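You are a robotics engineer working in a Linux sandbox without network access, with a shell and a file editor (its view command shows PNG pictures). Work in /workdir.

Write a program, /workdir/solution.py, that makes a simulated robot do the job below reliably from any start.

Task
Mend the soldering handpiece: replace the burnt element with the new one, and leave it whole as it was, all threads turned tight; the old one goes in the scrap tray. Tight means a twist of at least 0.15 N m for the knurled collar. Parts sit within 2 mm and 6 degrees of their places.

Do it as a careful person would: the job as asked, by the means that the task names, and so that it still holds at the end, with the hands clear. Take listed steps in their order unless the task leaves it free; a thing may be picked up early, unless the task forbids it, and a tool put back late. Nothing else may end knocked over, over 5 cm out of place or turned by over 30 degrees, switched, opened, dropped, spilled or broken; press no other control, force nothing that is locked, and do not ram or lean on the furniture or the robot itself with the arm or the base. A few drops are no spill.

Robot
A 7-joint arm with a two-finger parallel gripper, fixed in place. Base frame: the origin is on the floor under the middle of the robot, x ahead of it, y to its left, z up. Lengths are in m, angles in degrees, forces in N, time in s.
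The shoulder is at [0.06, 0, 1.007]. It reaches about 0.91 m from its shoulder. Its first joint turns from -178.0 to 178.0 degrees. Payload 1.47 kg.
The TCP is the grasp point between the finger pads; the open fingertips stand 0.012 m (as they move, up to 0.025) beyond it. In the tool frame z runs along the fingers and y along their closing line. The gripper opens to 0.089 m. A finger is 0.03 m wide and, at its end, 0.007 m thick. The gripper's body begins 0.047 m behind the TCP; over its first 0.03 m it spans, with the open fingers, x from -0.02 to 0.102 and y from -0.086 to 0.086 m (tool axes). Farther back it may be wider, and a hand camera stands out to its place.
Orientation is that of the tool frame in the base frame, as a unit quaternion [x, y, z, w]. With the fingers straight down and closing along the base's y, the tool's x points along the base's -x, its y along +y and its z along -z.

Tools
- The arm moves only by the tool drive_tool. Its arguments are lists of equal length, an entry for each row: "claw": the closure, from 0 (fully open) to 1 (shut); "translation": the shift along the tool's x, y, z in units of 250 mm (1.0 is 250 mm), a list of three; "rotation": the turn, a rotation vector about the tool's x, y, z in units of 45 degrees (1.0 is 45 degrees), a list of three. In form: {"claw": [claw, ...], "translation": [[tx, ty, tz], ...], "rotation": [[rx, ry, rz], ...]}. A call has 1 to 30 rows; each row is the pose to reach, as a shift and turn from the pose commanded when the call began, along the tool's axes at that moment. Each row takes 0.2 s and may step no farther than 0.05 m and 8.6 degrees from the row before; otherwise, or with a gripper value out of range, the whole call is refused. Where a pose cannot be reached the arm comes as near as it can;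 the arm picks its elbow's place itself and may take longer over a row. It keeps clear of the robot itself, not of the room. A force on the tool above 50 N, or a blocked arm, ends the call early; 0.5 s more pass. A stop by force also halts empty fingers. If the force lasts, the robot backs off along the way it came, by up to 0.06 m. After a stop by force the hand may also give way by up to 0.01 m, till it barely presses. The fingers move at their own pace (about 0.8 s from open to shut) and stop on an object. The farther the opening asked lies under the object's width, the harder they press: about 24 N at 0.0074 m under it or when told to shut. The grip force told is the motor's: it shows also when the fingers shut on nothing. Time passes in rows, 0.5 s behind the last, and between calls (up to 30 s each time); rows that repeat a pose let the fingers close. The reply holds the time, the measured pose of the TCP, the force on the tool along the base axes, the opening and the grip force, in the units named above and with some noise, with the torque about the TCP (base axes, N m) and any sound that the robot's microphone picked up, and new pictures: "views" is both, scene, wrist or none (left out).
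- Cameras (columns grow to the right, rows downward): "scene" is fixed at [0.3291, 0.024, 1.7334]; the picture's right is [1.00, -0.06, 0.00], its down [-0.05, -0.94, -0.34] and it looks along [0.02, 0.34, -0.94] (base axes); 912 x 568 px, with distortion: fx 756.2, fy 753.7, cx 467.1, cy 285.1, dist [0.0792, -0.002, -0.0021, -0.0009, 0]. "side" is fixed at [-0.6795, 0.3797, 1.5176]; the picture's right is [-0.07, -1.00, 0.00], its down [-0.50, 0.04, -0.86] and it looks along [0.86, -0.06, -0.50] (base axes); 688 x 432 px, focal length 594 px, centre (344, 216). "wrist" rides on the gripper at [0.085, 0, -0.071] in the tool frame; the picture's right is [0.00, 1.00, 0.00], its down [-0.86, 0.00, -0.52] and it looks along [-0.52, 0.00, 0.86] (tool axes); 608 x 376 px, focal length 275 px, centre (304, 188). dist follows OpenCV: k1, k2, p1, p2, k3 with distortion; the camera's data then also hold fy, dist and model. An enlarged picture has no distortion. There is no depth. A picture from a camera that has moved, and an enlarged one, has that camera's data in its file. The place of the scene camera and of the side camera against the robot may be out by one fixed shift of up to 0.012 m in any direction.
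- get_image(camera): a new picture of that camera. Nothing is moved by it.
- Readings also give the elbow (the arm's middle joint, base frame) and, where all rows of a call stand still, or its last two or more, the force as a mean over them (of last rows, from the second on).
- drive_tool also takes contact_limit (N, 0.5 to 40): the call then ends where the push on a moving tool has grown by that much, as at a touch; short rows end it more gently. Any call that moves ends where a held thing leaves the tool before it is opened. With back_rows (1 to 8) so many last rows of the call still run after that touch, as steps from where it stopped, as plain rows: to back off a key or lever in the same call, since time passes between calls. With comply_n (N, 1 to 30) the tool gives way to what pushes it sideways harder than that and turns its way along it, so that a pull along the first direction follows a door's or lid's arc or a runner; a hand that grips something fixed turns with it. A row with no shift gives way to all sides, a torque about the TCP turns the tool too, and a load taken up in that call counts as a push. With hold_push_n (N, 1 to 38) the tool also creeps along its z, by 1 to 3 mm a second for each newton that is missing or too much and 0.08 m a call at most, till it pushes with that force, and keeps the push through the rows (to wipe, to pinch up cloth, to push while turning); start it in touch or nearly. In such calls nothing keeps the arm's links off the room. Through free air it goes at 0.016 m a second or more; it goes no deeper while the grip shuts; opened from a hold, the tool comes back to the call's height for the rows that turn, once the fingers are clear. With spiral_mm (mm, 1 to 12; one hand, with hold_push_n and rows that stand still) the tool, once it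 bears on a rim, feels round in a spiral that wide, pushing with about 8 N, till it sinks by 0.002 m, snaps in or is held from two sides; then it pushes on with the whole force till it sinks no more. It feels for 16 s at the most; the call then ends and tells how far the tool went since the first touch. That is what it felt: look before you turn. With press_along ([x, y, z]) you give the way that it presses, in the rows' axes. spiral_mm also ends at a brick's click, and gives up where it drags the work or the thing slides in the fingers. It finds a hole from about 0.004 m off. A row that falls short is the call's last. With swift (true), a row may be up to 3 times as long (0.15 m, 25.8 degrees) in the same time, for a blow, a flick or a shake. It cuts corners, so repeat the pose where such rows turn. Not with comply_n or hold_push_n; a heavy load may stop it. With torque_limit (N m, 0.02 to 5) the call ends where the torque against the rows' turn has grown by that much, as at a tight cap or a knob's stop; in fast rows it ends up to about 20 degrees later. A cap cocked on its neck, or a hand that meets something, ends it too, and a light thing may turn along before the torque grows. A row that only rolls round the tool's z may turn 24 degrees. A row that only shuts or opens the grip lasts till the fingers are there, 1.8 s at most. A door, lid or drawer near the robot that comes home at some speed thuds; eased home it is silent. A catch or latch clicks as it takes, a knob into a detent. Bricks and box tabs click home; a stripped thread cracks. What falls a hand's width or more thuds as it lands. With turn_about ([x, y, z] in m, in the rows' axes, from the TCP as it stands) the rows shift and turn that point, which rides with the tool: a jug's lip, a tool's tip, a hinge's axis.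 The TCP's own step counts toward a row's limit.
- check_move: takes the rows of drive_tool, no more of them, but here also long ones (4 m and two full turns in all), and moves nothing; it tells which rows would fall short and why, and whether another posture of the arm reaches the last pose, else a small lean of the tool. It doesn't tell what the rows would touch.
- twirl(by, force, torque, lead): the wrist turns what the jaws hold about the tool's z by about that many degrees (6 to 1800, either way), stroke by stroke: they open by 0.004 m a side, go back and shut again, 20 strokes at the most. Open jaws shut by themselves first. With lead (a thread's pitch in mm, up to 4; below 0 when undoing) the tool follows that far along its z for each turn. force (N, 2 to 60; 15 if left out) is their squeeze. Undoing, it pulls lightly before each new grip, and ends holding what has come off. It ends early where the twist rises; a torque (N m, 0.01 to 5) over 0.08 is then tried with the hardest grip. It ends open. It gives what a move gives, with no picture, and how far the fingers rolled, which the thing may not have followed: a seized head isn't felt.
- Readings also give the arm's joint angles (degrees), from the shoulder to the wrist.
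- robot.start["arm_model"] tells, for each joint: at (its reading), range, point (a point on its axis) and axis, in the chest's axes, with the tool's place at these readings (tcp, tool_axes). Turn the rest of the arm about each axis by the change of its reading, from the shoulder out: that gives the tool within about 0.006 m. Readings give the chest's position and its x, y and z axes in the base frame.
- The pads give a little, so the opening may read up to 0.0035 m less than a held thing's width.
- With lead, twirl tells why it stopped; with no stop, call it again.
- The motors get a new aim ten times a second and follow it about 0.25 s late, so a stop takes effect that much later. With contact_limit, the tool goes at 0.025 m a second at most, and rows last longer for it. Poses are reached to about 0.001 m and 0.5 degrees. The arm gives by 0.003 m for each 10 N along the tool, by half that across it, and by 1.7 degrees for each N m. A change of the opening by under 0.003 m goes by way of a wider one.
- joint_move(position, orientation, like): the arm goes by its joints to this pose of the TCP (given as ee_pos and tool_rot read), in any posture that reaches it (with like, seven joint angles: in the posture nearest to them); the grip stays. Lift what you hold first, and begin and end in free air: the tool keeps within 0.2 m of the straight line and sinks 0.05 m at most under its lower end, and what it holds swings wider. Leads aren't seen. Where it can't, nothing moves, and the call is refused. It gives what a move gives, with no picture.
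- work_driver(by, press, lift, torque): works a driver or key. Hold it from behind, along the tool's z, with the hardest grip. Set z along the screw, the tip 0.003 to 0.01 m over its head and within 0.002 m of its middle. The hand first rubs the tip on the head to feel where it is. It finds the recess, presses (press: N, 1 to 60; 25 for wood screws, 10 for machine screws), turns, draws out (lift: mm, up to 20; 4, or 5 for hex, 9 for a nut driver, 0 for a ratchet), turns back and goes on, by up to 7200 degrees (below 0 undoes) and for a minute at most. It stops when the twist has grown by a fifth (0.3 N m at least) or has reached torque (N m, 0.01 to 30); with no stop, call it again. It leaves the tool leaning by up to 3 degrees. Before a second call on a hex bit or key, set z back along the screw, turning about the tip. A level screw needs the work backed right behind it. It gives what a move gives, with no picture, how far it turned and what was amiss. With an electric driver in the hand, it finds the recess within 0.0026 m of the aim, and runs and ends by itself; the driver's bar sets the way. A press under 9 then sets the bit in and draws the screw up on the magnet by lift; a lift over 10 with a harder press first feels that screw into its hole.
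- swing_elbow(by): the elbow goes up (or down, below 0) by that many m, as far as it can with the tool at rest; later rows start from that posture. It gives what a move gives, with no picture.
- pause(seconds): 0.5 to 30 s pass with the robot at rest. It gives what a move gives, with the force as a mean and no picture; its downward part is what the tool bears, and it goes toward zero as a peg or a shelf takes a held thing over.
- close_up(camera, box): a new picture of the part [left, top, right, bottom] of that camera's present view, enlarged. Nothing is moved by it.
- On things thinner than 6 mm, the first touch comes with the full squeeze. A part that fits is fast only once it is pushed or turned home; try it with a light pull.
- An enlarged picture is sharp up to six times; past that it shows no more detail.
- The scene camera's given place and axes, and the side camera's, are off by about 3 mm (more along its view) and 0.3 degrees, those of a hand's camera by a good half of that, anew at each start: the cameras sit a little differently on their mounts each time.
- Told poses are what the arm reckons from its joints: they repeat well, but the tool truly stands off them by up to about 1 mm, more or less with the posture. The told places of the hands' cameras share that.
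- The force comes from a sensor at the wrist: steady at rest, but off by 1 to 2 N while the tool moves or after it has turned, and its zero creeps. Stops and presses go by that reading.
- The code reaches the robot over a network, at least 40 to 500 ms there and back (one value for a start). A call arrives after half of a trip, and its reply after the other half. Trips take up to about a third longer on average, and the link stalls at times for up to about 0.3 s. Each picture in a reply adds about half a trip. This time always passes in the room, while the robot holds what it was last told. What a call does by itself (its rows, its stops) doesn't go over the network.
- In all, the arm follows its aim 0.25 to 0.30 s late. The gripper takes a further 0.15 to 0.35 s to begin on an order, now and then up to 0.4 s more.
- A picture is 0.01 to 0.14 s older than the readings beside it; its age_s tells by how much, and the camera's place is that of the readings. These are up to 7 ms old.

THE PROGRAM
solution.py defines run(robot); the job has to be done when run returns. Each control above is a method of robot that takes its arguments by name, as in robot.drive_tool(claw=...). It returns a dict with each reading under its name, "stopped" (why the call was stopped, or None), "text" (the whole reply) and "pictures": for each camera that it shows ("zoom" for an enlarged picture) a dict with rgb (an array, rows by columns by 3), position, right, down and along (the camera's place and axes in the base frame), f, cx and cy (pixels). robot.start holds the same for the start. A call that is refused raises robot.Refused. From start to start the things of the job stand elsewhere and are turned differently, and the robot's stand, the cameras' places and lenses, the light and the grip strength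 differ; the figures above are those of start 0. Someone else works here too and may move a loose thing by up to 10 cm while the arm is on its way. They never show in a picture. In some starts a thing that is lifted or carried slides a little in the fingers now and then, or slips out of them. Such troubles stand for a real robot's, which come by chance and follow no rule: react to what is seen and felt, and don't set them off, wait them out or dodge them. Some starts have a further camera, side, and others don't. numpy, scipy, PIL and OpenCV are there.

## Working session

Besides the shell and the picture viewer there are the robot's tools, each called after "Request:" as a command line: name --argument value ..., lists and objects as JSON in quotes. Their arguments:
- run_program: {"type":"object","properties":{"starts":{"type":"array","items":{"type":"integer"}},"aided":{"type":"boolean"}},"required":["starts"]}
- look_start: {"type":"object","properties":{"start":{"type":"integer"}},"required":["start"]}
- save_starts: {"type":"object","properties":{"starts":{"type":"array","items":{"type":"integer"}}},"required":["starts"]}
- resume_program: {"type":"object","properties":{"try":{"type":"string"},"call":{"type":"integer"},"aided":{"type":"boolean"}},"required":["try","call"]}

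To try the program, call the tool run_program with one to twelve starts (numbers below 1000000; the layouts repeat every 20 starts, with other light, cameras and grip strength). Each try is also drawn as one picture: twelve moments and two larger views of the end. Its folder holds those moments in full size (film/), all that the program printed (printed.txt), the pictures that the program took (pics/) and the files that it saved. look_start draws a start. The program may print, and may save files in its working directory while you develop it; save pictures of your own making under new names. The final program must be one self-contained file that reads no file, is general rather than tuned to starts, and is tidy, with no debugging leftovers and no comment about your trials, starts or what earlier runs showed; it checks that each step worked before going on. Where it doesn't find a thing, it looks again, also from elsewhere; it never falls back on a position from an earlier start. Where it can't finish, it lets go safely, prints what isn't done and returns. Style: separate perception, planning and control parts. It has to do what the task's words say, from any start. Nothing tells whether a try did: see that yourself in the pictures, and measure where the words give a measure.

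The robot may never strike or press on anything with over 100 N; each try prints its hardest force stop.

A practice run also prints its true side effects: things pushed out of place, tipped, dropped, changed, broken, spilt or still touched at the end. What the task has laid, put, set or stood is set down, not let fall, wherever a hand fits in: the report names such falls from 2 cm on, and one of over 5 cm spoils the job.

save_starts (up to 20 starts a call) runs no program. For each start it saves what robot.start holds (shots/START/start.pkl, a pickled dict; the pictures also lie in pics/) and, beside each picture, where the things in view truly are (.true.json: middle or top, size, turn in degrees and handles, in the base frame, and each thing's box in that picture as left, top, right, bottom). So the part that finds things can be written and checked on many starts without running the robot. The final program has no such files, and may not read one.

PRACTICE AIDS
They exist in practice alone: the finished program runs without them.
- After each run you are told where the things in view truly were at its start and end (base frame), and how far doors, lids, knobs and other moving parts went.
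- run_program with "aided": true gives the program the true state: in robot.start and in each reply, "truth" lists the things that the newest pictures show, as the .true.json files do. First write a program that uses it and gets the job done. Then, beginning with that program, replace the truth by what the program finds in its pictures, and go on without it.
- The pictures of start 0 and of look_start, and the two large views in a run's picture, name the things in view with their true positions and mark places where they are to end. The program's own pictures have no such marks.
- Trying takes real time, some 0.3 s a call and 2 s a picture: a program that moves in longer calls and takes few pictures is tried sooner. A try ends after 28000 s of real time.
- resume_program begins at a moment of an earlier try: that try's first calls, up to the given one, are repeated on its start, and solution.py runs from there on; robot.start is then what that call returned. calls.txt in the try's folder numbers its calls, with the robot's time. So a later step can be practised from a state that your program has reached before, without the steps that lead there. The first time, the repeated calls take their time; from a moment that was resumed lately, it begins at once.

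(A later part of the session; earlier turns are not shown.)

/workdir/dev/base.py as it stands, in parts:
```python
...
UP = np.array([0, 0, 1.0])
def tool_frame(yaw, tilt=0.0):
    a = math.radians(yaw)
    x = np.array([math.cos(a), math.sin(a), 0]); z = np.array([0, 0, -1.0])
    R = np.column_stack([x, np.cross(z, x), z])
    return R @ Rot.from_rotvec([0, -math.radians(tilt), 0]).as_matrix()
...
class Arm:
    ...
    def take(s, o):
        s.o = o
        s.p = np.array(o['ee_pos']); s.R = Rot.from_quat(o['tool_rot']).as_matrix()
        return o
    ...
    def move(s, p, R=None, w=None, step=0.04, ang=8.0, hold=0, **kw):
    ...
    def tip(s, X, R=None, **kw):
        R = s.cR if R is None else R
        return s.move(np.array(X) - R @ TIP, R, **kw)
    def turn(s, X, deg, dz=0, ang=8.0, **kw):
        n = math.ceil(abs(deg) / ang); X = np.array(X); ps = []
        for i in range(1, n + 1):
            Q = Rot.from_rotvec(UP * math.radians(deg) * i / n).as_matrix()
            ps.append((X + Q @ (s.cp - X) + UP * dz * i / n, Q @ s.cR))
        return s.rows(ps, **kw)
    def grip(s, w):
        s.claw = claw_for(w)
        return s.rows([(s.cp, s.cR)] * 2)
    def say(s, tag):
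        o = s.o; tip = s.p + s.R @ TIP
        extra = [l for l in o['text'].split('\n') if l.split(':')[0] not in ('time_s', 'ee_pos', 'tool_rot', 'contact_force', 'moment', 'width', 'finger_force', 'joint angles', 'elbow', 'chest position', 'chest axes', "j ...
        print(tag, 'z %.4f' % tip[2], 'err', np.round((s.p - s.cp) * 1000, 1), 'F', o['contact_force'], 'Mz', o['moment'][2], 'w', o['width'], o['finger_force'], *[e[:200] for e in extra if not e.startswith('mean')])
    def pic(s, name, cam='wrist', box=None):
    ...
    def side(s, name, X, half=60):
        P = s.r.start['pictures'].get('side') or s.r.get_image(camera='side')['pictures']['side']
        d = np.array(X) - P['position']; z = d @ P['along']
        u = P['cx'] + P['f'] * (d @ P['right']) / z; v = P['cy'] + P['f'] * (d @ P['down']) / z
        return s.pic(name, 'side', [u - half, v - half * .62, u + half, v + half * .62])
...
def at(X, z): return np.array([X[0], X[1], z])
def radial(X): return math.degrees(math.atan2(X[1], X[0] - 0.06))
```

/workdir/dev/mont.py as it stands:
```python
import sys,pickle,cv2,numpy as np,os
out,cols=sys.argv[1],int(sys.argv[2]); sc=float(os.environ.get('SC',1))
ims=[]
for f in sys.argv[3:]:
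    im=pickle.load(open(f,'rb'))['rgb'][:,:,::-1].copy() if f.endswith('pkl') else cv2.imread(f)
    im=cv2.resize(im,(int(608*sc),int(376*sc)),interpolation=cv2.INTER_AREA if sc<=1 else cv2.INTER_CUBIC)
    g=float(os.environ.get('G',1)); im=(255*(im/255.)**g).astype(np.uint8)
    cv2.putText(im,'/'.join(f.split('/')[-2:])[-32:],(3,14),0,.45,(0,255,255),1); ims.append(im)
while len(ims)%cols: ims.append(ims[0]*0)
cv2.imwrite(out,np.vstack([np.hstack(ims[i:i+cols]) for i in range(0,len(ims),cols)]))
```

Request:
run_program --starts '[23,24,26,29,30,34,35,39]' --aided true

```text
start 23: the program ran to its end; ended at 463 s after 215 calls; force stops 0; side effects: none; picture: runs/007_start23/film.png
truly, at the start (base frame, m): copper soldering bit middle [0.463, 0.548, 0.91], turned -45.0 degrees; steel barrel middle [0.463, 0.548, 0.885], turned -45.0 degrees; new element middle [0.347, 0.479, 0.787], turned -11.0 degrees; knurled collar middle [0.463, 0.548, 0.853], turned -45.0 degrees; scrap top [0.567, 0.481, 0.744], turned -55.0 degrees; black peg rest middle [0.362, 0.558, 0.756], turned -11.0 degrees; scrap tray middle [0.567, 0.481, 0.754], turned -55.0 degrees; remote control middle [0.643, 0.226, 0.748], turned -41.0 degrees
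truly, at the end (base frame, m): copper soldering bit middle [0.464, 0.548, 0.91], turned -38.0 degrees; steel barrel middle [0.463, 0.548, 0.885], turned -45.0 degrees; new element middle [0.463, 0.548, 0.875], turned -31.0 degrees; knurled collar middle [0.463, 0.548, 0.853], turned 34.0 degrees; burnt element middle [0.574, 0.486, 0.748], turned 123.0 degrees; scrap top [0.567, 0.481, 0.744], turned -55.0 degrees; black peg rest middle [0.362, 0.557, 0.756], turned -11.0 degrees; scrap tray middle [0.567, 0.481, 0.754], turned -55.0 degrees; leaflet middle [0.628, 0.725, 0.873], turned -46.0 degrees; repaired tuner middle [0.755, 0.34, 0.749], turned -50.0 degrees; remote control middle [0.643, 0.226, 0.748], turned -41.0 degrees
truly, parts that move: white return box inner wall turns from 90 (shut) to 0 (open) degrees: -0 at the start, -0 to -0 on the way, -0 at the end; white return box wall top turns from 90 (shut) to 0 (open) degrees: -0 at the start, -0 to -0 on the way, -0 at the end; white return box front wall turns from 90 (shut) to 0 (open) degrees: -0 at the start, -0 to -0 on the way, -0 at the end; white return box left front ear turns from 90 (shut) to 0 (open) degrees: -0 at the start, -0 to -0 on the way, -0 at the end; white return box right front ear turns from 90 (shut) to 0 (open) degrees: -0 at the start, -0 to -0 on the way, -0 at the end
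27.9 stopped in row 20: the force on the tool changed by as much as was asked; the commanded pose now lies on the row's line, as far along as the tool got
HELD cop1 [-0. -0.  0.] 0 
HELD cop3 [ 0. -0.  0.] 0 
park z 0.7831 err [0.4 0.1 0. ] F [-0.1, -0.1, -0.2] Mz 0.0 w 0.0101 28.3 stopped in row 12: the force on the tool changed by as much as was asked; the commanded pose now lies on the row's line, as far along as the tool got
!! z 0.9055 err [ 0.5  0.1 20.5] F [-0.1, 0.1, -0.1] Mz -0.01 w 0.0059 27.3 heard: pop
HELD old1 [-1.  0. -0.] 0 
lay z 0.7596 err [0.4 0.3 0. ] F [-0.1, -0.2, 0.5] Mz -0.02 w 0.0059 27.1 stopped in row 18: the force on the tool changed by as much as was asked; the commanded pose now lies on the row's line, as far along as the tool got
[0.347, 0.48, 0.787] 0 [0.3467 0.4795 0.756 ]
HELD new6 [-0. -0.  0.] 0 
!! z 0.8847 err [  0.1   0.7 -24.4] F [-0.2, 0.2, 0.9] Mz 0.01 w 0.0059 26.4 heard: snap stopped in row 14: the force on the tool changed by as much as was asked; the commanded pose now lies on the row's line, as far along as the tool got
seat z 0.8847 err [0.1 0.7 0. ] F [-0.2, 0.2, 0.9] Mz 0.01 w 0.0059 26.4 heard: snap stopped in row 14: the force on the tool changed by as much as was asked; the commanded pose now lies on the row's line, as far along as the tool got
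[0.357, 0.531, 0.78] 0 [0.3579 0.5318 0.756 ]
HELD cop6 [-0. -1.  1.] 0 
seat z 0.9000 err [0.4 0.8 2.9] F [-0.8, -0.4, 3.0] Mz 0.0 w 0.0095 27.7
[0.367, 0.584, 0.785] 0 [0.3681 0.5832 0.756 ]
HELD ste6 [ 0. -0. -0.] 0 
seat z 0.8906 err [0.5 0.3 0. ] F [0.4, -0.4, 0.7] Mz 0.01 w 0.0144 27.9 stopped in row 21: the force on the tool changed by as much as was asked; the commanded pose now lies on the row's line, as far along as the tool got
grip collar z 0.7595 err [ 0.3  0.4 -0.6] F [-0.1, 0.0, -0.2] Mz -0.01 w 0.0272 27.4
HELD c4 [ 3. -4.  0.] 0 SLID
collar on z 0.8587 err [-0.2  0.2  0. ] F [0.2, 0.4, 0.7] Mz 0.04 w 0.0272 27.8 stopped in row 3: the force on the tool changed by as much as was asked; the commanded pose now lies on the row's line, as far along as the tool got
turn0 z 0.8582 err [0.2 0.  1.2] F [-1.9, 0.5, 1.5] Mz 0.01 w 0.0272 28.1
turn1 z 0.8542 err [ 0.3  0.1 -0.2] F [-0.8, 1.3, -0.3] Mz 0.01 w 0.0281 27.8
turn10 z 0.8494 err [0. 0. 0.] F [-1.0, 1.2, -0.3] Mz -0.2 w 0.0272 28.5 stopped in row 11: the torque grew by the amount asked; the commanded pose is now the measured one
held z 0.8494 err [0. 0. 0.] F [-0.2, 1.6, -0.4] Mz -0.06 w 0.0272 27.7

start 24: the program ran to its end; ended at 209 s after 82 calls; force stops 0; side effects: none; picture: runs/007_start24/film.png
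truly, at the start (base frame, m): copper soldering bit middle [0.286, 0.442, 0.91], turned -45.0 degrees; steel barrel middle [0.286, 0.442, 0.885], turned -45.0 degrees; new element middle [0.15, 0.484, 0.787], turned -47.0 degrees; knurled collar middle [0.286, 0.442, 0.853], turned -45.0 degrees; scrap top [0.412, 0.361, 0.744], turned -67.0 degrees
truly, at the end (base frame, m): copper soldering bit middle [0.286, 0.442, 0.91], turned -43.0 degrees; steel barrel middle [0.286, 0.443, 0.885], turned -34.0 degrees; new element middle [0.15, 0.484, 0.787], turned -47.0 degrees; knurled collar middle [0.267, 0.593, 0.76], turned -4.0 degrees; scrap top [0.412, 0.361, 0.744], turned -67.0 degrees; leaflet middle [0.476, 0.621, 0.873], turned -46.0 degrees; black peg rest middle [0.209, 0.538, 0.756], turned -47.0 degrees; scrap tray middle [0.412, 0.361, 0.754], turned -67.0 degrees
touch [0.0003 0.0002]
down z 0.8471 err [ 0.8 -0.1  0.1] F [0.4, -0.1, 0.1] Mz 0.01 w 0.0419 0.1
free10 z 0.8570 err [-0.5  1.2  0.6] F [-0.4, -0.3, 0.1] Mz -0.03 w 0.0272 27.6
HELD c0 [-0.  0. -0.] 0 
HELD c2 [ 0. -0. -1.] 0 
park z 0.7598 err [-0.1  0.6  0. ] F [-0.1, -0.2, 0.4] Mz 0.0 w 0.0272 27.7 stopped in row 19: the force on the tool changed by as much as was asked; the commanded pose now lies on the row's line, as far along as the tool got
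LOST z 0.9883 err [ 0.5  0.5 98.3] F [-0.1, 0.0, -0.1] Mz -0.01 w 0.0 20.9
   pic lost0 coppe [0.286, 0.442, 0.91] y-43 t0 steel [0.286, 0.443, 0.885] y-34 t0 new e [0.15, 0.484, 0.787] y-47 t0 knurl [0.267, 0.593, 0.76] y-4 t0
   pic lost1 coppe [0.286, 0.442, 0.91] y-43 t0 steel [0.286, 0.443, 0.885] y-34 t0 new e [0.15, 0.484, 0.787] y-47 t0 knurl [0.267, 0.593, 0.76] y-4 t0

start 26: the program ran to its end; ended at 361 s after 157 calls; force stops 0; side effects: none; picture: runs/007_start26/film.png
truly, at the start (base frame, m): copper soldering bit middle [0.392, 0.548, 0.91], turned -45.0 degrees; steel barrel middle [0.392, 0.548, 0.885], turned -45.0 degrees; new element middle [0.176, 0.585, 0.787], turned -67.0 degrees; knurled collar middle [0.392, 0.548, 0.853], turned -45.0 degrees; scrap top [0.512, 0.417, 0.744], turned -73.0 degrees; black peg rest middle [0.25, 0.616, 0.756], turned -67.0 degrees
truly, at the end (base frame, m): copper soldering bit middle [0.393, 0.548, 0.91], turned -34.0 degrees; steel barrel middle [0.389, 0.6, 0.747], turned 119.0 degrees; new element middle [0.392, 0.548, 0.875], turned -101.0 degrees; knurled collar middle [0.325, 0.646, 0.76], turned -7.0 degrees; burnt element middle [0.52, 0.419, 0.748], turned 104.0 degrees; scrap top [0.512, 0.417, 0.744], turned -73.0 degrees; leaflet middle [0.598, 0.692, 0.873], turned -45.0 degrees; black peg rest middle [0.251, 0.616, 0.756], turned -67.0 degrees; scrap tray middle [0.512, 0.417, 0.754], turned -73.0 degrees
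truly, parts that move: white return box inner wall turns from 90 (shut) to 0 (open) degrees: -0 at the start, -0 to -0 on the way, -0 at the end; white return box wall top turns from 90 (shut) to 0 (open) degrees: -0 at the start, -0 to -0 on the way, -0 at the end; white return box front wall turns from 90 (shut) to 0 (open) degrees: -0 at the start, -0 to -0 on the way, -0 at the end; white return box left front ear turns from 90 (shut) to 0 (open) degrees: -0 at the start, -0 to -0 on the way, -0 at the end; white return box right front ear turns from 90 (shut) to 0 (open) degrees: -0 at the start, -0 to -0 on the way, -0 at the end
.8 stopped in row 19: the force on the tool changed by as much as was asked; the commanded pose now lies on the row's line, as far along as the tool got
HELD ste1 [ 1. -1. -0.] 0 
HELD ste3 [ 1. -1.  1.] 0 
park z 0.7901 err [0.1 0.4 0. ] F [-0.2, -0.2, 0.3] Mz 0.0 w 0.0144 28.5 stopped in row 20: the force on the tool changed by as much as was asked; the commanded pose now lies on the row's line, as far along as the tool got
HELD cop1 [ 0. -0. -7.] 3 SLID
HELD cop3 [ 0. -0. -6.] 2 SLID
park z 0.7920 err [0.3 0.7 0. ] F [-0.3, -0.2, -0.1] Mz -0.01 w 0.0101 28.2 stopped in row 8: the force on the tool changed by as much as was asked; the commanded pose now lies on the row's line, as far along as the tool got
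!! z 0.9056 err [ 0.3  0.4 20.6] F [0.0, -0.1, -0.1] Mz 0.0 w 0.006 27.1 heard: pop
HELD old1 [-1. -0. -1.] 0 
lay z 0.7595 err [ 0.5 -0.1  0. ] F [-0.2, 0.2, 0.3] Mz 0.0 w 0.0055 27.3 stopped in row 18: the force on the tool changed by as much as was asked; the commanded pose now lies on the row's line, as far along as the tool got
[0.177, 0.585, 0.787] 0 [0.1764 0.5847 0.756 ]
HELD new6 [ 1.  0. -0.] 0 
!! z 0.8852 err [ -0.1  -0.1 -23.8] F [-0.7, -0.5, 0.3] Mz -0.01 w 0.006 26.8 heard: snap stopped in row 14: the force on the tool changed by as much as was asked; the commanded pose now lies on the row's line, as far along as the tool got
seat z 0.8852 err [-0.1 -0.1  0. ] F [-0.7, -0.5, 0.3] Mz -0.01 w 0.006 26.8 heard: snap stopped in row 14: the force on the tool changed by as much as was asked; the commanded pose now lies on the row's line, as far along as the tool got
[0.226, 0.605, 0.78] 0 [0.2265 0.6056 0.756 ]
HELD cop6 [ 1.  1. -0.] 0 
seat z 0.9273 err [0.1 0.3 0. ] F [-0.6, -0.9, 0.3] Mz 0.01 w 0.0096 28.5 stopped in row 9: the force on the tool changed by as much as was asked; the commanded pose now lies on the row's line, as far along as the tool got
[0.276, 0.626, 0.785] 0 [0.2755 0.6264 0.756 ]
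!! z 0.9883 err [113.4 -78.1   0.3] F [-0.5, 0.6, 0.2] Mz 0.0 w 0.0 22.7 heard: thud
LOST z 0.9883 err [113.4 -78.1   0.3] F [-0.5, 0.6, 0.2] Mz 0.0 w 0.0 22.7 heard: thud
   pic lost0 coppe [0.393, 0.548, 0.91] y-34 t0 steel [0.389, 0.6, 0.747] y119 t92 new e [0.392, 0.548, 0.875] y-101 t0 knurl [0.325, 0.646, 0.76] y-7 t0 burnt [0.52, 0.419, 0.748] y104 t92
   pic lost1 coppe [0.393, 0.548, 0.91] y-34 t0 steel [0.389, 0.6, 0.747] y119 t92 new e [0.392, 0.548, 0.875] y-101 t0 knurl [0.325, 0.646, 0.76] y-7 t0 burnt [0.52, 0.419, 0.748] y104 t92

start 29: the program ran to its end; ended at 487 s after 228 calls; force stops 0; side effects: none; picture: runs/007_start29/film.png
truly, at the start (base frame, m): copper soldering bit middle [0.428, 0.371, 0.91], turned -45.0 degrees; steel barrel middle [0.428, 0.371, 0.885], turned -45.0 degrees; new element middle [0.194, 0.367, 0.787], turned -52.0 degrees; knurled collar middle [0.428, 0.371, 0.853], turned -45.0 degrees; scrap top [0.343, 0.306, 0.744], turned -153.0 degrees; black peg rest middle [0.257, 0.417, 0.756], turned -52.0 degrees; scrap tray middle [0.343, 0.306, 0.754], turned -153.0 degrees
truly, at the end (base frame, m): copper soldering bit middle [0.428, 0.371, 0.91], turned 163.0 degrees; steel barrel middle [0.428, 0.371, 0.885], turned -3.0 degrees; new element middle [0.428, 0.371, 0.875], turned -98.0 degrees; knurled collar middle [0.428, 0.371, 0.859], turned -95.0 degrees; burnt element middle [0.341, 0.313, 0.748], turned -157.0 degrees; scrap top [0.343, 0.306, 0.744], turned -153.0 degrees; leaflet middle [0.625, 0.468, 0.873], turned -45.0 degrees; scrap tray middle [0.343, 0.306, 0.754], turned -153.0 degrees; black peg rest middle [0.258, 0.418, 0.756], turned -52.0 degrees
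Mz 0.01 w 0.0132 28.1 stopped in row 10: the force on the tool changed by as much as was asked; the commanded pose now lies on the row's line, as far along as the tool got
HELD cop1 [-1. -0. -0.] 0 
HELD cop3 [-0. -0. -1.] 0 
park z 0.7701 err [0.8 0.4 0. ] F [0.1, -0.3, 0.6] Mz 0.01 w 0.0097 27.7 stopped in row 19: the force on the tool changed by as much as was asked; the commanded pose now lies on the row's line, as far along as the tool got
!! z 0.9052 err [ 0.8  0.9 20.2] F [0.1, 0.2, -0.4] Mz -0.03 w 0.0057 26.9 heard: pop
HELD old1 [-1.  1.  1.] 0 
lay z 0.7593 err [1.2 0.1 0. ] F [-0.1, -0.1, 0.4] Mz -0.01 w 0.0057 26.5 stopped in row 18: the force on the tool changed by as much as was asked; the commanded pose now lies on the row's line, as far along as the tool got
[0.194, 0.368, 0.787] 0 [0.194  0.3687 0.756 ]
HELD new6 [-0. -0.  1.] 0 
seat z 0.8951 err [0.7 1.2 0. ] F [-0.2, -0.3, 0.4] Mz 0.0 w 0.0061 27.5 stopped in row 10: the force on the tool changed by as much as was asked; the commanded pose now lies on the row's line, as far along as the tool got
[0.236, 0.401, 0.78] 0 [0.236  0.4006 0.756 ]
HELD cop6 [-1. -0.  1.] 0 
!! z 0.8997 err [  0.6   1.3 -40.3] F [-0.2, -0.3, 0.8] Mz 0.02 w 0.0097 27.9 heard: snap stopped in row 22: the force on the tool changed by as much as was asked; the commanded pose now lies on the row's line, as far along as the tool got
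seat z 0.8997 err [0.6 1.3 0. ] F [-0.2, -0.3, 0.8] Mz 0.02 w 0.0097 27.9 heard: snap stopped in row 22: the force on the tool changed by as much as was asked; the commanded pose now lies on the row's line, as far along as the tool got
[0.279, 0.434, 0.785] 0 [0.278  0.4334 0.756 ]
HELD ste6 [-0.  0.  0.] 1 
seat z 0.9503 err [1.  0.5 0. ] F [-0.4, -0.5, -0.5] Mz -0.01 w 0.0137 27.7 stopped in row 21: the force on the tool changed by as much as was asked; the commanded pose now lies on the row's line, as far along as the tool got
grip collar z 0.7601 err [0.8 0.5 0. ] F [-0.1, -0.1, -0.1] Mz 0.0 w 0.0275 27.8
HELD c4 [ 2. -4. -0.] 0 SLID
collar on z 0.9171 err [1.2 0.7 0. ] F [0.1, -0.2, 0.5] Mz 0.01 w 0.0275 27.7 stopped in row 2: the force on the tool changed by as much as was asked; the commanded pose now lies on the row's line, as far along as the tool got
turn0 z 0.9151 err [ 1.6  0.3 -0.4] F [0.7, 0.5, -0.1] Mz -0.04 w 0.0275 27.6
turn1 z 0.9142 err [0.7 0.7 1.3] F [-2.0, -0.7, 1.7] Mz -0.02 w 0.0132 28.0
held z 0.9071 err [-0.3 -0.6  1.2] F [-0.2, -0.1, 0.1] Mz -0.02 w 0.0397 0.1

start 30: the program ran to its end; ended at 489 s after 229 calls; force stops 0; side effects: none; picture: runs/007_start30/film.png
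truly, at the start (base frame, m): copper soldering bit middle [0.357, 0.371, 0.91], turned -45.0 degrees; steel barrel middle [0.357, 0.371, 0.885], turned -45.0 degrees; new element middle [0.194, 0.336, 0.787], turned -20.0 degrees; knurled collar middle [0.357, 0.371, 0.853], turned -45.0 degrees; scrap top [0.406, 0.247, 0.744], turned -44.0 degrees; scrap tray middle [0.406, 0.247, 0.754], turned -44.0 degrees; leaflet middle [0.542, 0.539, 0.873], turned -41.0 degrees; black peg rest middle [0.221, 0.411, 0.756], turned -20.0 degrees
truly, at the end (base frame, m): copper soldering bit middle [0.357, 0.371, 0.91], turned -82.0 degrees; steel barrel middle [0.357, 0.371, 0.885], turned 1.0 degrees; new element middle [0.357, 0.371, 0.875], turned -50.0 degrees; knurled collar middle [0.357, 0.371, 0.859], turned -78.0 degrees; burnt element middle [0.412, 0.252, 0.748], turned 133.0 degrees; scrap top [0.406, 0.247, 0.744], turned -44.0 degrees; scrap tray middle [0.406, 0.247, 0.754], turned -44.0 degrees; leaflet middle [0.542, 0.539, 0.873], turned -41.0 degrees; black peg rest middle [0.221, 0.411, 0.756], turned -20.0 degrees
truly, parts that move: white return box inner wall turns from 90 (shut) to 0 (open) degrees: -0 at the start, -0 to -0 on the way, -0 at the end; white return box wall top turns from 90 (shut) to 0 (open) degrees: -0 at the start, -0 to -0 on the way, -0 at the end; white return box front wall turns from 90 (shut) to 0 (open) degrees: -0 at the start, -0 to -0 on the way, -0 at the end; white return box right front ear turns from 90 (shut) to 0 (open) degrees: -0 at the start, -0 to -0 on the way, -0 at the end; white return box left front ear turns from 90 (shut) to 0 (open) degrees: -0 at the start, -0 to -0 on the way, -0 at the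 end
3, -0.3] Mz 0.0 w 0.0144 25.8 stopped in row 20: the force on the tool changed by as much as was asked; the commanded pose now lies on the row's line, as far along as the tool got
HELD cop1 [ 1. -1.  1.] 0 
HELD cop3 [ 1. -1.  0.] 0 
park z 0.7847 err [0.3 0.8 0. ] F [0.1, -0.1, 0.0] Mz 0.02 w 0.0099 25.4 stopped in row 11: the force on the tool changed by as much as was asked; the commanded pose now lies on the row's line, as far along as the tool got
!! z 0.9054 err [ 0.2  0.3 20.3] F [-0.2, 0.1, -0.1] Mz 0.0 w 0.0061 24.9 heard: pop
HELD old1 [ 0. -1. -1.] 0 
lay z 0.7603 err [0.4 0.4 0. ] F [-0.1, -0.2, 0.0] Mz 0.0 w 0.0061 24.9 stopped in row 17: the force on the tool changed by as much as was asked; the commanded pose now lies on the row's line, as far along as the tool got
[0.194, 0.336, 0.787] 0 [0.1946 0.3358 0.756 ]
HELD new6 [ 1. -0.  0.] 0 
seat z 0.8955 err [0.6 0.8 0. ] F [-0.1, -0.6, 0.2] Mz 0.0 w 0.0061 25.0 stopped in row 9: the force on the tool changed by as much as was asked; the commanded pose now lies on the row's line, as far along as the tool got
[0.212, 0.386, 0.78] 0 [0.2119 0.3859 0.756 ]
HELD cop6 [ 1. -0. -1.] 0 
!! z 0.9002 err [  0.4   0.1 -39.8] F [-0.6, -0.6, 0.7] Mz -0.01 w 0.0099 26.0 heard: snap stopped in row 22: the force on the tool changed by as much as was asked; the commanded pose now lies on the row's line, as far along as the tool got
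seat z 0.9002 err [0.4 0.1 0. ] F [-0.6, -0.6, 0.7] Mz -0.01 w 0.0099 26.0 heard: snap stopped in row 22: the force on the tool changed by as much as was asked; the commanded pose now lies on the row's line, as far along as the tool got
[0.231, 0.437, 0.785] 0 [0.2301 0.4361 0.756 ]
HELD ste6 [ 1.  0. -0.] 0 
seat z 0.8902 err [0.2 0.6 0. ] F [0.0, -0.1, 0.1] Mz 0.0 w 0.0144 25.5 stopped in row 21: the force on the tool changed by as much as was asked; the commanded pose now lies on the row's line, as far along as the tool got
grip collar z 0.7602 err [0.7 0.3 0.1] F [0.1, -0.2, 0.0] Mz 0.02 w 0.0282 25.9
HELD c4 [ 3. -5. -0.] 0 SLID
collar on z 0.9136 err [0.7 0.7 0. ] F [-0.1, -0.2, 1.0] Mz -0.02 w 0.0282 25.1 stopped in row 2: the force on the tool changed by as much as was asked; the commanded pose now lies on the row's line, as far along as the tool got
turn0 z 0.9127 err [-0.1  0.8  0.7] F [-1.1, 0.3, 0.0] Mz 0.06 w 0.0282 25.8
turn1 z 0.9108 err [0.1 0.3 1.4] F [-1.5, -0.2, 2.5] Mz 0.08 w 0.0131 25.8
held z 0.9034 err [-0.4 -0.5  0.9] F [0.1, -0.3, 0.1] Mz -0.01 w 0.0397 0.0

start 34: the program ran to its end; ended at 521 s after 229 calls; force stops 0; side effects: none; picture: runs/007_start34/film.png
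truly, at the start (base frame, m): copper soldering bit middle [0.357, 0.513, 0.91], turned -45.0 degrees; steel barrel middle [0.357, 0.513, 0.885], turned -45.0 degrees; new element middle [0.204, 0.509, 0.787], turned -54.0 degrees; knurled collar middle [0.357, 0.513, 0.853], turned -45.0 degrees; scrap top [0.371, 0.344, 0.744], turned -37.0 degrees
truly, at the end (base frame, m): copper soldering bit middle [0.357, 0.512, 0.91], turned -72.0 degrees; steel barrel middle [0.357, 0.512, 0.885], turned -36.0 degrees; new element middle [0.357, 0.513, 0.875], turned -87.0 degrees; knurled collar middle [0.357, 0.513, 0.859], turned -80.0 degrees; burnt element middle [0.376, 0.349, 0.748], turned 140.0 degrees; scrap top [0.372, 0.344, 0.744], turned -37.0 degrees; black peg rest middle [0.269, 0.556, 0.756], turned -53.0 degrees; leaflet middle [0.576, 0.654, 0.873], turned -46.0 degrees; scrap tray middle [0.372, 0.344, 0.754], turned -37.0 degrees
truly, parts that move: white return box inner wall turns from 90 (shut) to 0 (open) degrees: -0 at the start, -0 to -0 on the way, -0 at the end; white return box wall top turns from 90 (shut) to 0 (open) degrees: -0 at the start, -0 to -0 on the way, -0 at the end; white return box right front ear turns from 90 (shut) to 0 (open) degrees: -0 at the start, -0 to -0 on the way, -0 at the end; white return box front wall turns from 90 (shut) to 0 (open) degrees: -0 at the start, -0 to -0 on the way, -0 at the end; white return box left front ear turns from 90 (shut) to 0 (open) degrees: -0 at the start, -0 to -0 on the way, -0 at the end
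e now lies on the row's line, as far along as the tool got
HELD ste1 [-0.  0. -0.] 0 
HELD ste3 [-0. -0.  0.] 0 
park z 0.7897 err [0.6 0.8 0. ] F [0.1, 0.2, 0.3] Mz 0.01 w 0.0144 28.2 stopped in row 20: the force on the tool changed by as much as was asked; the commanded pose now lies on the row's line, as far along as the tool got
HELD cop1 [ 0. -0. -0.] 0 
HELD cop3 [ 0. -0.  0.] 0 
park z 0.7700 err [0.3 0.5 0. ] F [-0.4, -0.5, 1.0] Mz -0.02 w 0.0101 28.0 stopped in row 20: the force on the tool changed by as much as was asked; the commanded pose now lies on the row's line, as far along as the tool got
!! z 0.9052 err [ 0.2  0.6 20.2] F [0.5, 0.1, -0.1] Mz -0.02 w 0.0061 26.8 heard: pop
HELD old1 [-0. -0.  1.] 0 
lay z 0.7593 err [0.4 0.3 0. ] F [-0.2, -0.2, -0.1] Mz 0.0 w 0.0061 26.9 stopped in row 18: the force on the tool changed by as much as was asked; the commanded pose now lies on the row's line, as far along as the tool got
[0.204, 0.509, 0.787] 0 [0.2033 0.509  0.756 ]
HELD new6 [0. 1. 0.] 0 
seat z 0.8956 err [0.7 0.5 0. ] F [-0.4, -0.4, 0.5] Mz 0.0 w 0.0061 26.5 stopped in row 10: the force on the tool changed by as much as was asked; the commanded pose now lies on the row's line, as far along as the tool got
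[0.247, 0.54, 0.78] 0 [0.2467 0.54   0.756 ]
HELD cop6 [0. 1. 0.] 0 
!! z 0.9000 err [  0.3   0.1 -40. ] F [-0.4, -1.1, 0.6] Mz 0.0 w 0.0101 27.8 heard: snap stopped in row 22: the force on the tool changed by as much as was asked; the commanded pose now lies on the row's line, as far along as the tool got
seat z 0.9000 err [0.3 0.1 0. ] F [-0.4, -1.1, 0.6] Mz 0.0 w 0.0101 27.8 heard: snap stopped in row 22: the force on the tool changed by as much as was asked; the commanded pose now lies on the row's line, as far along as the tool got
[0.291, 0.572, 0.785] 0 [0.2903 0.572  0.756 ]
HELD ste6 [-0. -0.  0.] 0 
seat z 0.8892 err [0.6 0.9 2.2] F [-0.8, -0.7, 2.5] Mz -0.01 w 0.0144 27.8
grip collar z 0.7601 err [0.2 0.3 0. ] F [0.0, -0.6, 2.1] Mz 0.03 w 0.0274 28.1
HELD c4 [ 3. -4. -1.] 0 SLID
collar on z 0.9136 err [0.3 0.4 0. ] F [0.0, -0.1, 1.2] Mz 0.0 w 0.0274 27.8 stopped in row 2: the force on the tool changed by as much as was asked; the commanded pose now lies on the row's line, as far along as the tool got
turn0 z 0.9122 err [0.1 0.2 0.1] F [-0.8, -0.3, -1.1] Mz 0.06 w 0.0274 27.8
turn1 z 0.9100 err [-0.1  0.5  0.5] F [-1.0, -0.7, 1.6] Mz 0.08 w 0.0144 28.4
held z 0.9030 err [-0.4 -0.8  0.5] F [0.1, -0.2, -0.2] Mz 0.0 w 0.0396 0.0

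start 35: the program ran to its end; ended at 198 s after 82 calls; force stops 0; side effects: none; picture: runs/007_start35/film.png
truly, at the start (base frame, m): copper soldering bit middle [0.499, 0.442, 0.91], turned -45.0 degrees; steel barrel middle [0.499, 0.442, 0.885], turned -45.0 degrees; new element middle [0.361, 0.43, 0.787], turned -43.0 degrees; knurled collar middle [0.499, 0.442, 0.853], turned -45.0 degrees; scrap top [0.576, 0.378, 0.744], turned -14.0 degrees
truly, at the end (base frame, m): copper soldering bit middle [0.498, 0.442, 0.91], turned -37.0 degrees; steel barrel middle [0.498, 0.441, 0.885], turned -39.0 degrees; new element middle [0.361, 0.43, 0.787], turned -43.0 degrees; knurled collar middle [0.47, 0.548, 0.76], turned 8.0 degrees; scrap top [0.576, 0.378, 0.744], turned -14.0 degrees; leaflet middle [0.657, 0.58, 0.873], turned -45.0 degrees; scrap tray middle [0.576, 0.378, 0.754], turned -14.0 degrees; black peg rest middle [0.416, 0.489, 0.756], turned -43.0 degrees
touch [-0.0005 -0.0001]
down z 0.8468 err [ 0.2  0.  -0.3] F [0.1, 0.0, -0.1] Mz 0.01 w 0.0416 0.2
free10 z 0.8569 err [0.4 0.8 0.6] F [-1.5, -2.8, 1.2] Mz -0.19 w 0.0275 28.0
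HELD c0 [-0.  1.  1.] 0 
HELD c2 [-0.  0.  0.] 0 
park z 0.7592 err [-0.2  0.4  0. ] F [-0.1, 0.2, 0.8] Mz -0.01 w 0.0273 28.0 stopped in row 18: the force on the tool changed by as much as was asked; the commanded pose now lies on the row's line, as far along as the tool got
LOST z 0.9880 err [-0.2 -0.4 98. ] F [0.0, -0.2, 0.1] Mz 0.0 w 0.0 19.9
   pic lost0 coppe [0.498, 0.442, 0.91] y-37 t0 steel [0.498, 0.441, 0.885] y-39 t0 new e [0.361, 0.43, 0.787] y-43 t0 knurl [0.47, 0.548, 0.76] y8 t0
   pic lost1 coppe [0.498, 0.442, 0.91] y-37 t0 steel [0.498, 0.441, 0.885] y-39 t0 new e [0.361, 0.43, 0.787] y-43 t0 knurl [0.47, 0.548, 0.76] y8 t0

start 39: the program ran to its end; ended at 450 s after 215 calls; force stops 0; side effects: none; picture: runs/007_start39/film.png
truly, at the start (base frame, m): copper soldering bit middle [0.286, 0.442, 0.91], turned -45.0 degrees; steel barrel middle [0.286, 0.442, 0.885], turned -45.0 degrees; new element middle [0.044, 0.461, 0.787], turned -56.0 degrees; knurled collar middle [0.286, 0.442, 0.853], turned -45.0 degrees; scrap top [0.178, 0.359, 0.744], turned 155.0 degrees; remote control middle [0.467, 0.12, 0.748], turned -41.0 degrees; repaired tuner middle [0.579, 0.234, 0.749], turned -50.0 degrees; white return box inner wall middle [0.591, 0.102, 0.741], turned to -0.0 degrees (shut 90.0, open 0.0)
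truly, at the end (base frame, m): copper soldering bit middle [0.286, 0.442, 0.91], turned -47.0 degrees; steel barrel middle [0.286, 0.442, 0.885], turned -45.0 degrees; new element middle [0.286, 0.442, 0.875], turned -89.0 degrees; knurled collar middle [0.286, 0.442, 0.853], turned 40.0 degrees; burnt element middle [0.183, 0.367, 0.748], turned 154.0 degrees; scrap top [0.178, 0.359, 0.744], turned 155.0 degrees; scrap tray middle [0.178, 0.359, 0.754], turned 155.0 degrees; black peg rest middle [0.114, 0.507, 0.756], turned -56.0 degrees; leaflet middle [0.468, 0.625, 0.873], turned -45.0 degrees; repaired tuner middle [0.579, 0.234, 0.749], turned -50.0 degrees; remote control middle [0.467, 0.12, 0.748], turned -41.0 degrees
truly, parts that move: white return box inner wall turns from 90 (shut) to 0 (open) degrees: -0 at the start, -0 to -0 on the way, -0 at the end

HELD cop1 [ 1. -1.  0.] 1 
HELD cop3 [ 1. -0.  0.] 0 
park z 0.7697 err [0.6 0.5 0. ] F [-0.1, -0.1, 0.5] Mz 0.01 w 0.0099 27.6 stopped in row 20: the force on the tool changed by as much as was asked; the commanded pose now lies on the row's line, as far along as the tool got
!! z 0.9048 err [ 0.8  0.4 19.7] F [0.1, -0.3, -0.2] Mz 0.03 w 0.0061 27.0 heard: pop
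HELD old1 [ 0. -0. -1.] 0 
lay z 0.7600 err [0.7 0.8 0. ] F [0.0, -0.4, 0.5] Mz 0.05 w 0.0061 27.1 stopped in row 17: the force on the tool changed by as much as was asked; the commanded pose now lies on the row's line, as far along as the tool got
[0.045, 0.462, 0.787] 0 [0.0457 0.4613 0.756 ]
HELD new6 [ 1. -0.  0.] 0 
!! z 0.8847 err [ -0.1   0.6 -24.3] F [-0.2, 1.2, -0.8] Mz 0.0 w 0.0061 27.0 heard: snap stopped in row 14: the force on the tool changed by as much as was asked; the commanded pose now lies on the row's line, as far along as the tool got
seat z 0.8847 err [-0.1  0.6  0. ] F [-0.2, 1.2, -0.8] Mz 0.0 w 0.0061 27.0 heard: snap stopped in row 14: the force on the tool changed by as much as was asked; the commanded pose now lies on the row's line, as far along as the tool got
[0.091, 0.491, 0.78] 0 [0.0909 0.4911 0.756 ]
HELD cop6 [ 0. -0.  0.] 1 
seat z 0.9001 err [0.3 0.4 0. ] F [-0.3, -0.8, 0.2] Mz 0.0 w 0.0099 27.6 stopped in row 22: the force on the tool changed by as much as was asked; the commanded pose now lies on the row's line, as far along as the tool got
[0.137, 0.522, 0.785] 0 [0.1361 0.5209 0.756 ]
HELD ste6 [ 0. -1.  0.] 0 
seat z 0.8896 err [0.2 1.  0. ] F [-0.1, 0.0, 0.4] Mz 0.0 w 0.0145 28.0 stopped in row 21: the force on the tool changed by as much as was asked; the commanded pose now lies on the row's line, as far along as the tool got
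grip collar z 0.7594 err [ 0.4  0.5 -0.7] F [0.1, -0.2, -0.2] Mz 0.01 w 0.0275 28.0
HELD c4 [ 4. -3.  0.] 0 SLID
collar on z 0.8585 err [0.1 0.  0. ] F [0.3, 0.1, 0.2] Mz 0.03 w 0.0273 27.7 stopped in row 3: the force on the tool changed by as much as was asked; the commanded pose now lies on the row's line, as far along as the tool got
turn0 z 0.8577 err [ 0.2 -0.1  0.7] F [-0.9, 0.9, 3.0] Mz -0.45 w 0.0273 28.1
turn1 z 0.8540 err [ 0.8 -0.3 -0.3] F [-0.6, 1.7, -1.4] Mz -0.37 w 0.0275 28.1
turn10 z 0.8494 err [0. 0. 0.] F [0.6, 4.1, -1.7] Mz -0.04 w 0.0275 27.4 stopped in row 9: the torque grew by the amount asked; the commanded pose is now the measured one
held z 0.8495 err [ 0.  -0.1  0. ] F [0.0, 6.3, -1.6] Mz 0.02 w 0.0275 27.6
```

```bash
cd /workdir; grep -H -E "MOVED|SLID|touch|free|LOST|thud" runs/007_*/printed.txt | grep -v c4 | cut -c10-150; tail -8 runs/007_start24/calls.txt | tr '\n' ';';  G=0.8 python3 dev/mont.py m.png 3 runs/007_start*/over.pkl runs/007_start26/lost0.pkl
```

```text
start23/printed.txt:touch [ 0.0002 -0.0001]
start23/printed.txt:free10 z 0.8570 err [-0.1  0.2  0.6] F [0.8, 0.0, 0.3] Mz 0.05 w 0.0275 28.0
start24/printed.txt:touch [0.0003 0.0002]
start24/printed.txt:free10 z 0.8570 err [-0.5  1.2  0.6] F [-0.4, -0.3, 0.1] Mz -0.03 w 0.0272 27.6
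start24/printed.txt:LOST z 0.9883 err [ 0.5  0.5 98.3] F [-0.1, 0.0, -0.1] Mz -0.01 w 0.0 20.9
start26/printed.txt:touch [0.0001 0.0002]
start26/printed.txt:free10 z 0.8566 err [ 0.6 -0.2  0.2] F [-0.1, -0.3, 0.8] Mz -0.1 w 0.0271 27.7
start26/printed.txt:HELD cop1 [ 0. -0. -7.] 3 SLID
start26/printed.txt:HELD cop3 [ 0. -0. -6.] 2 SLID
start26/printed.txt:!! z 0.9883 err [113.4 -78.1   0.3] F [-0.5, 0.6, 0.2] Mz 0.0 w 0.0 22.7 heard: thud
start26/printed.txt:LOST z 0.9883 err [113.4 -78.1   0.3] F [-0.5, 0.6, 0.2] Mz 0.0 w 0.0 22.7 heard: thud
start29/printed.txt:touch [ 0.0001 -0.0002]
start29/printed.txt:free10 z 0.8569 err [0.3 0.6 0.6] F [-0.8, 0.2, -0.2] Mz -0.06 w 0.0275 27.9
start30/printed.txt:touch [-0.0004  0.0007]
start30/printed.txt:free10 z 0.8573 err [0.8 0.8 0.9] F [1.3, -0.2, -0.3] Mz 0.03 w 0.0282 26.1
start34/printed.txt:touch [-0.0002 -0.0001]
start34/printed.txt:free10 z 0.8571 err [0.1 0.  0.7] F [0.7, 0.4, 1.1] Mz 0.01 w 0.0274 28.4
start35/printed.txt:touch [-0.0005 -0.0001]
start35/printed.txt:free10 z 0.8569 err [0.4 0.8 0.6] F [-1.5, -2.8, 1.2] Mz -0.19 w 0.0275 28.0
start35/printed.txt:LOST z 0.9880 err [-0.2 -0.4 98. ] F [0.0, -0.2, 0.1] Mz 0.0 w 0.0 19.9
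start39/printed.txt:touch [0.0001 0.    ]
start39/printed.txt:free10 z 0.8576 err [0.9 0.5 1.2] F [-1.2, -4.5, 2.0] Mz -0.29 w 0.0275 28.2
75 196.7 s close_up;76 200.4 s drive_tool;77 202.0 s drive_tool;78 203.6 s drive_tool;79 206.4 s pause;80 208.2 s drive_tool;81 208.5 s get_image;82 208.8 s get_image;
```

View /workdir/m.png

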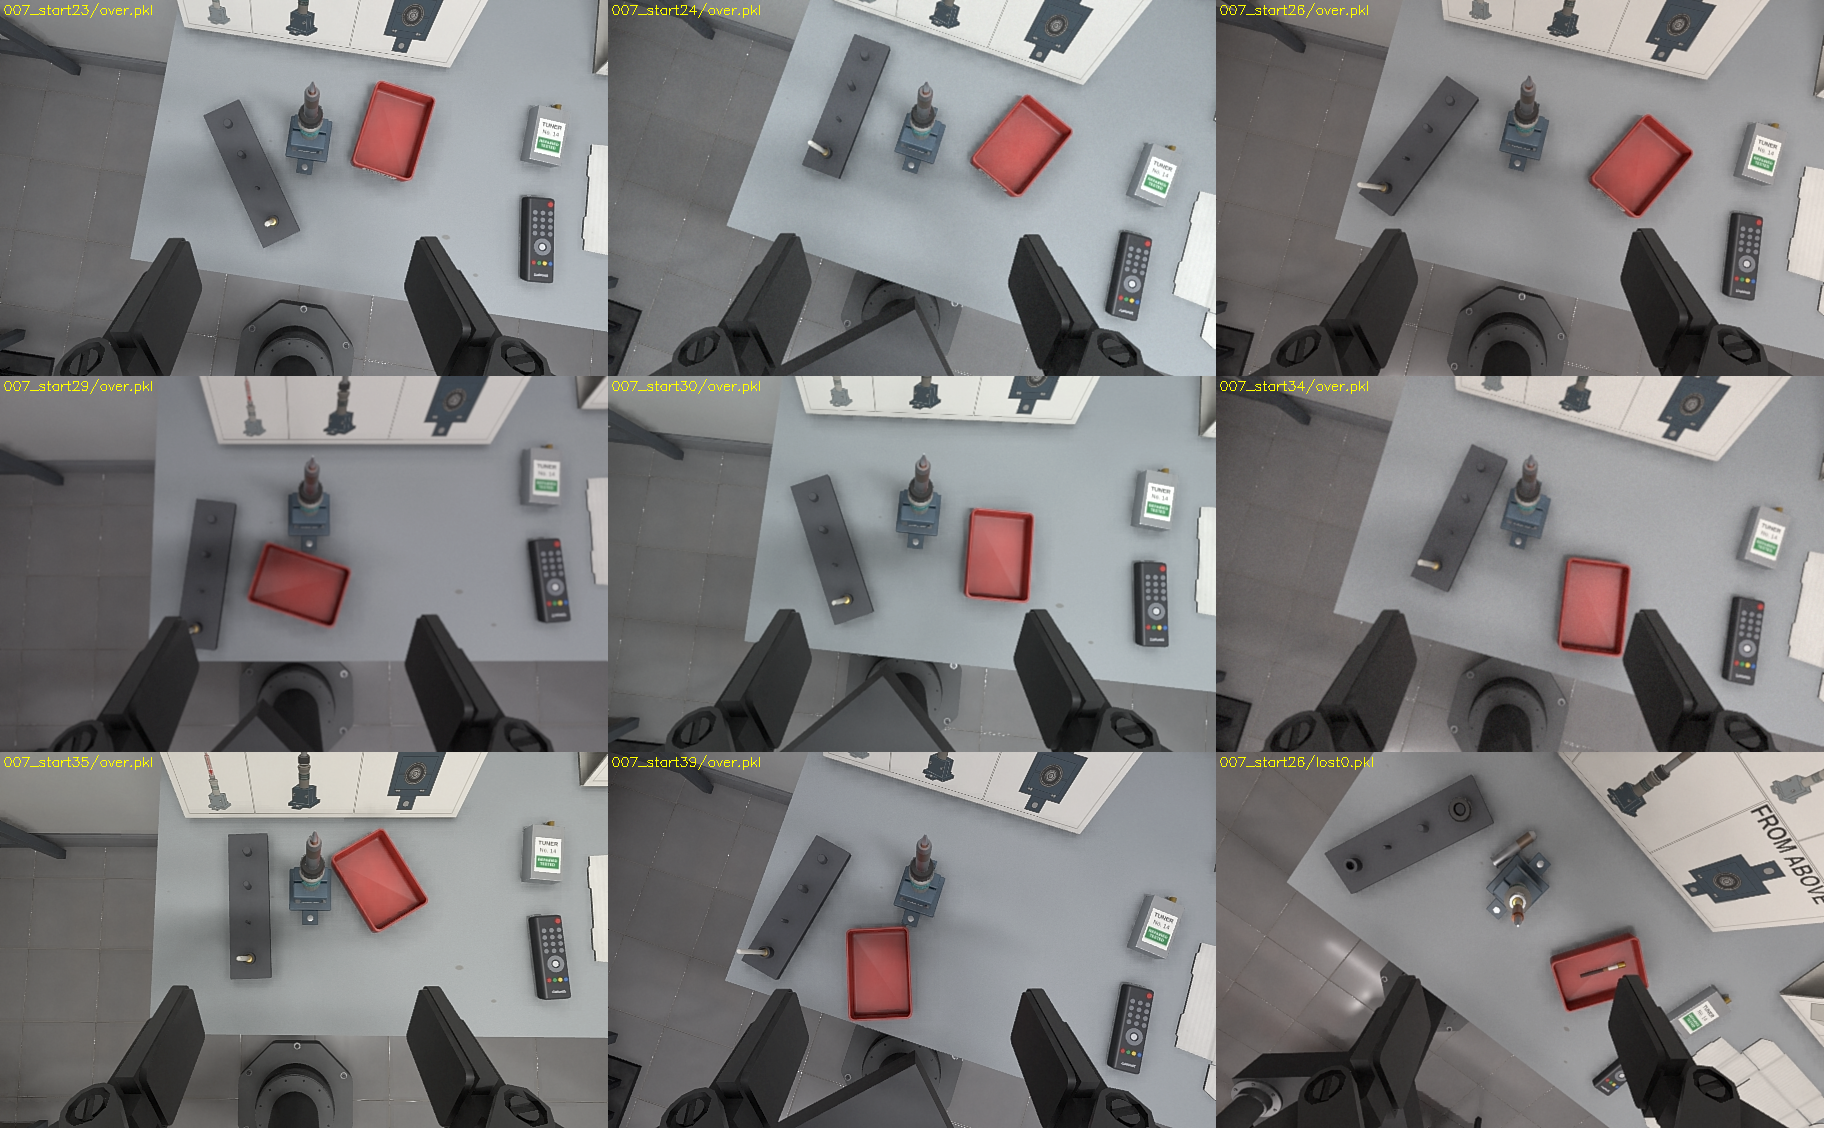

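```bash
cd /workdir && tail -9 runs/007_start23/calls.txt | tr '\n' ';'; cat >> dev/base.py <<'EOF'
_log = open('log.txt', 'w')
import builtins
def print(*a): builtins.print(*a, file=_log, flush=True)
EOF
sed -i "s/e\[:200\] for e in extra/e.split('; the commanded')[0].replace('the force on the tool changed by as much as was asked','touch')[:300] for e in extra/" dev/base.py
cat > dev/e7.py <<'EOF'
def run(robot):
    a = Arm(robot); H = np.array([0.4632, 0.5479, 0]); r = radial(H)
    print(robot.start['text'])
    def tw():
        o = a.o; F = np.array(o['contact_force']); return round(o['moment'][2] + np.cross(a.p - H, F)[2], 3)
    a.grip(0); a.turn(H, -50); print('0', tw())
    for k in range(40):
        a.turn(H, -2.5); t1 = tw(); a.take(robot.pause(seconds=0.5)); print(52.5 + k * 2.5, t1, tw(), a.o.get('heard', ''), a.o['width'])
        if k % 8 == 7: a.side('s', at(H, .86))
    print(a.o)
    a.grip(0.04); print('open', tw())
    a.move(a.cp + UP * 0.12)
    a.tip(at(H, 1.0), tool_frame(r + 30, -12)); a.say('a')
    a.tip(at(H, 0.97)); a.say('down')
    a.take(robot.pause(seconds=0.5)); a.say('pause')
    a.take(robot.pause(seconds=2)); a.say('pause')
    for d in ([.0003, 0, 0],) * 4 + ([-.0003, 0, 0],) * 4 + ([0, 0, -.002],) * 3 + ([0, 0, .002],) * 3 + ([0, -.0005, -.002],) * 3:
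        p = a.p; a.move(a.cp + d); print(d, np.round((a.p - p) * 1000, 1), np.round((a.p - a.cp) * 1000, 1))
    for k in range(3):
        p = a.p; a.move(a.cp - UP * 0.005, contact_limit=3, step=0.001); print('guarded', np.round((a.p - p) * 1000, 1), np.round((a.p - a.cp) * 1000, 1))
EOF
cat dev/base.py dev/e7.py > solution.py
```

```text
207 448.2 s drive_tool;208 449.7 s drive_tool;209 453.9 s drive_tool;210 455.5 s drive_tool;211 458.6 s drive_tool;212 459.7 s pause;213 461.2 s drive_tool;214 462.5 s drive_tool;215 462.6 s close_up;
```

Request:
resume_program --try "007_start23" --call 209 --aided true

```text
start 23: the program ran to its end; ended at 573 s after 118 calls; force stops 0; side effects: none; picture: runs/008_start23/film.png
truly, at the start (base frame, m): copper soldering bit middle [0.463, 0.548, 0.91], turned -45.0 degrees; steel barrel middle [0.463, 0.548, 0.885], turned -45.0 degrees; new element middle [0.347, 0.479, 0.787], turned -11.0 degrees; knurled collar middle [0.463, 0.548, 0.853], turned -45.0 degrees; scrap top [0.567, 0.481, 0.744], turned -55.0 degrees; black peg rest middle [0.362, 0.558, 0.756], turned -11.0 degrees; scrap tray middle [0.567, 0.481, 0.754], turned -55.0 degrees; remote control middle [0.643, 0.226, 0.748], turned -41.0 degrees
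truly, at the end (base frame, m): copper soldering bit middle [0.464, 0.548, 0.91], turned -38.0 degrees; steel barrel middle [0.463, 0.548, 0.885], turned -48.0 degrees; knurled collar middle [0.463, 0.548, 0.853], turned 25.0 degrees; burnt element middle [0.574, 0.486, 0.748], turned 123.0 degrees; scrap top [0.567, 0.481, 0.744], turned -55.0 degrees; black peg rest middle [0.362, 0.557, 0.756], turned -11.0 degrees; scrap tray middle [0.567, 0.481, 0.754], turned -55.0 degrees; leaflet middle [0.628, 0.725, 0.873], turned -46.0 degrees; repaired tuner middle [0.755, 0.34, 0.749], turned -50.0 degrees; remote control middle [0.643, 0.226, 0.748], turned -41.0 degrees
truly, parts that move: white return box inner wall turns from 90 (shut) to 0 (open) degrees: -0 at the start, -0 to -0 on the way, -0 at the end; white return box wall top turns from 90 (shut) to 0 (open) degrees: -0 at the start, -0 to -0 on the way, -0 at the end; white return box front wall turns from 90 (shut) to 0 (open) degrees: -0 at the start, -0 to -0 on the way, -0 at the end; white return box left front ear turns from 90 (shut) to 0 (open) degrees: -0 at the start, -0 to -0 on the way, -0 at the end
```

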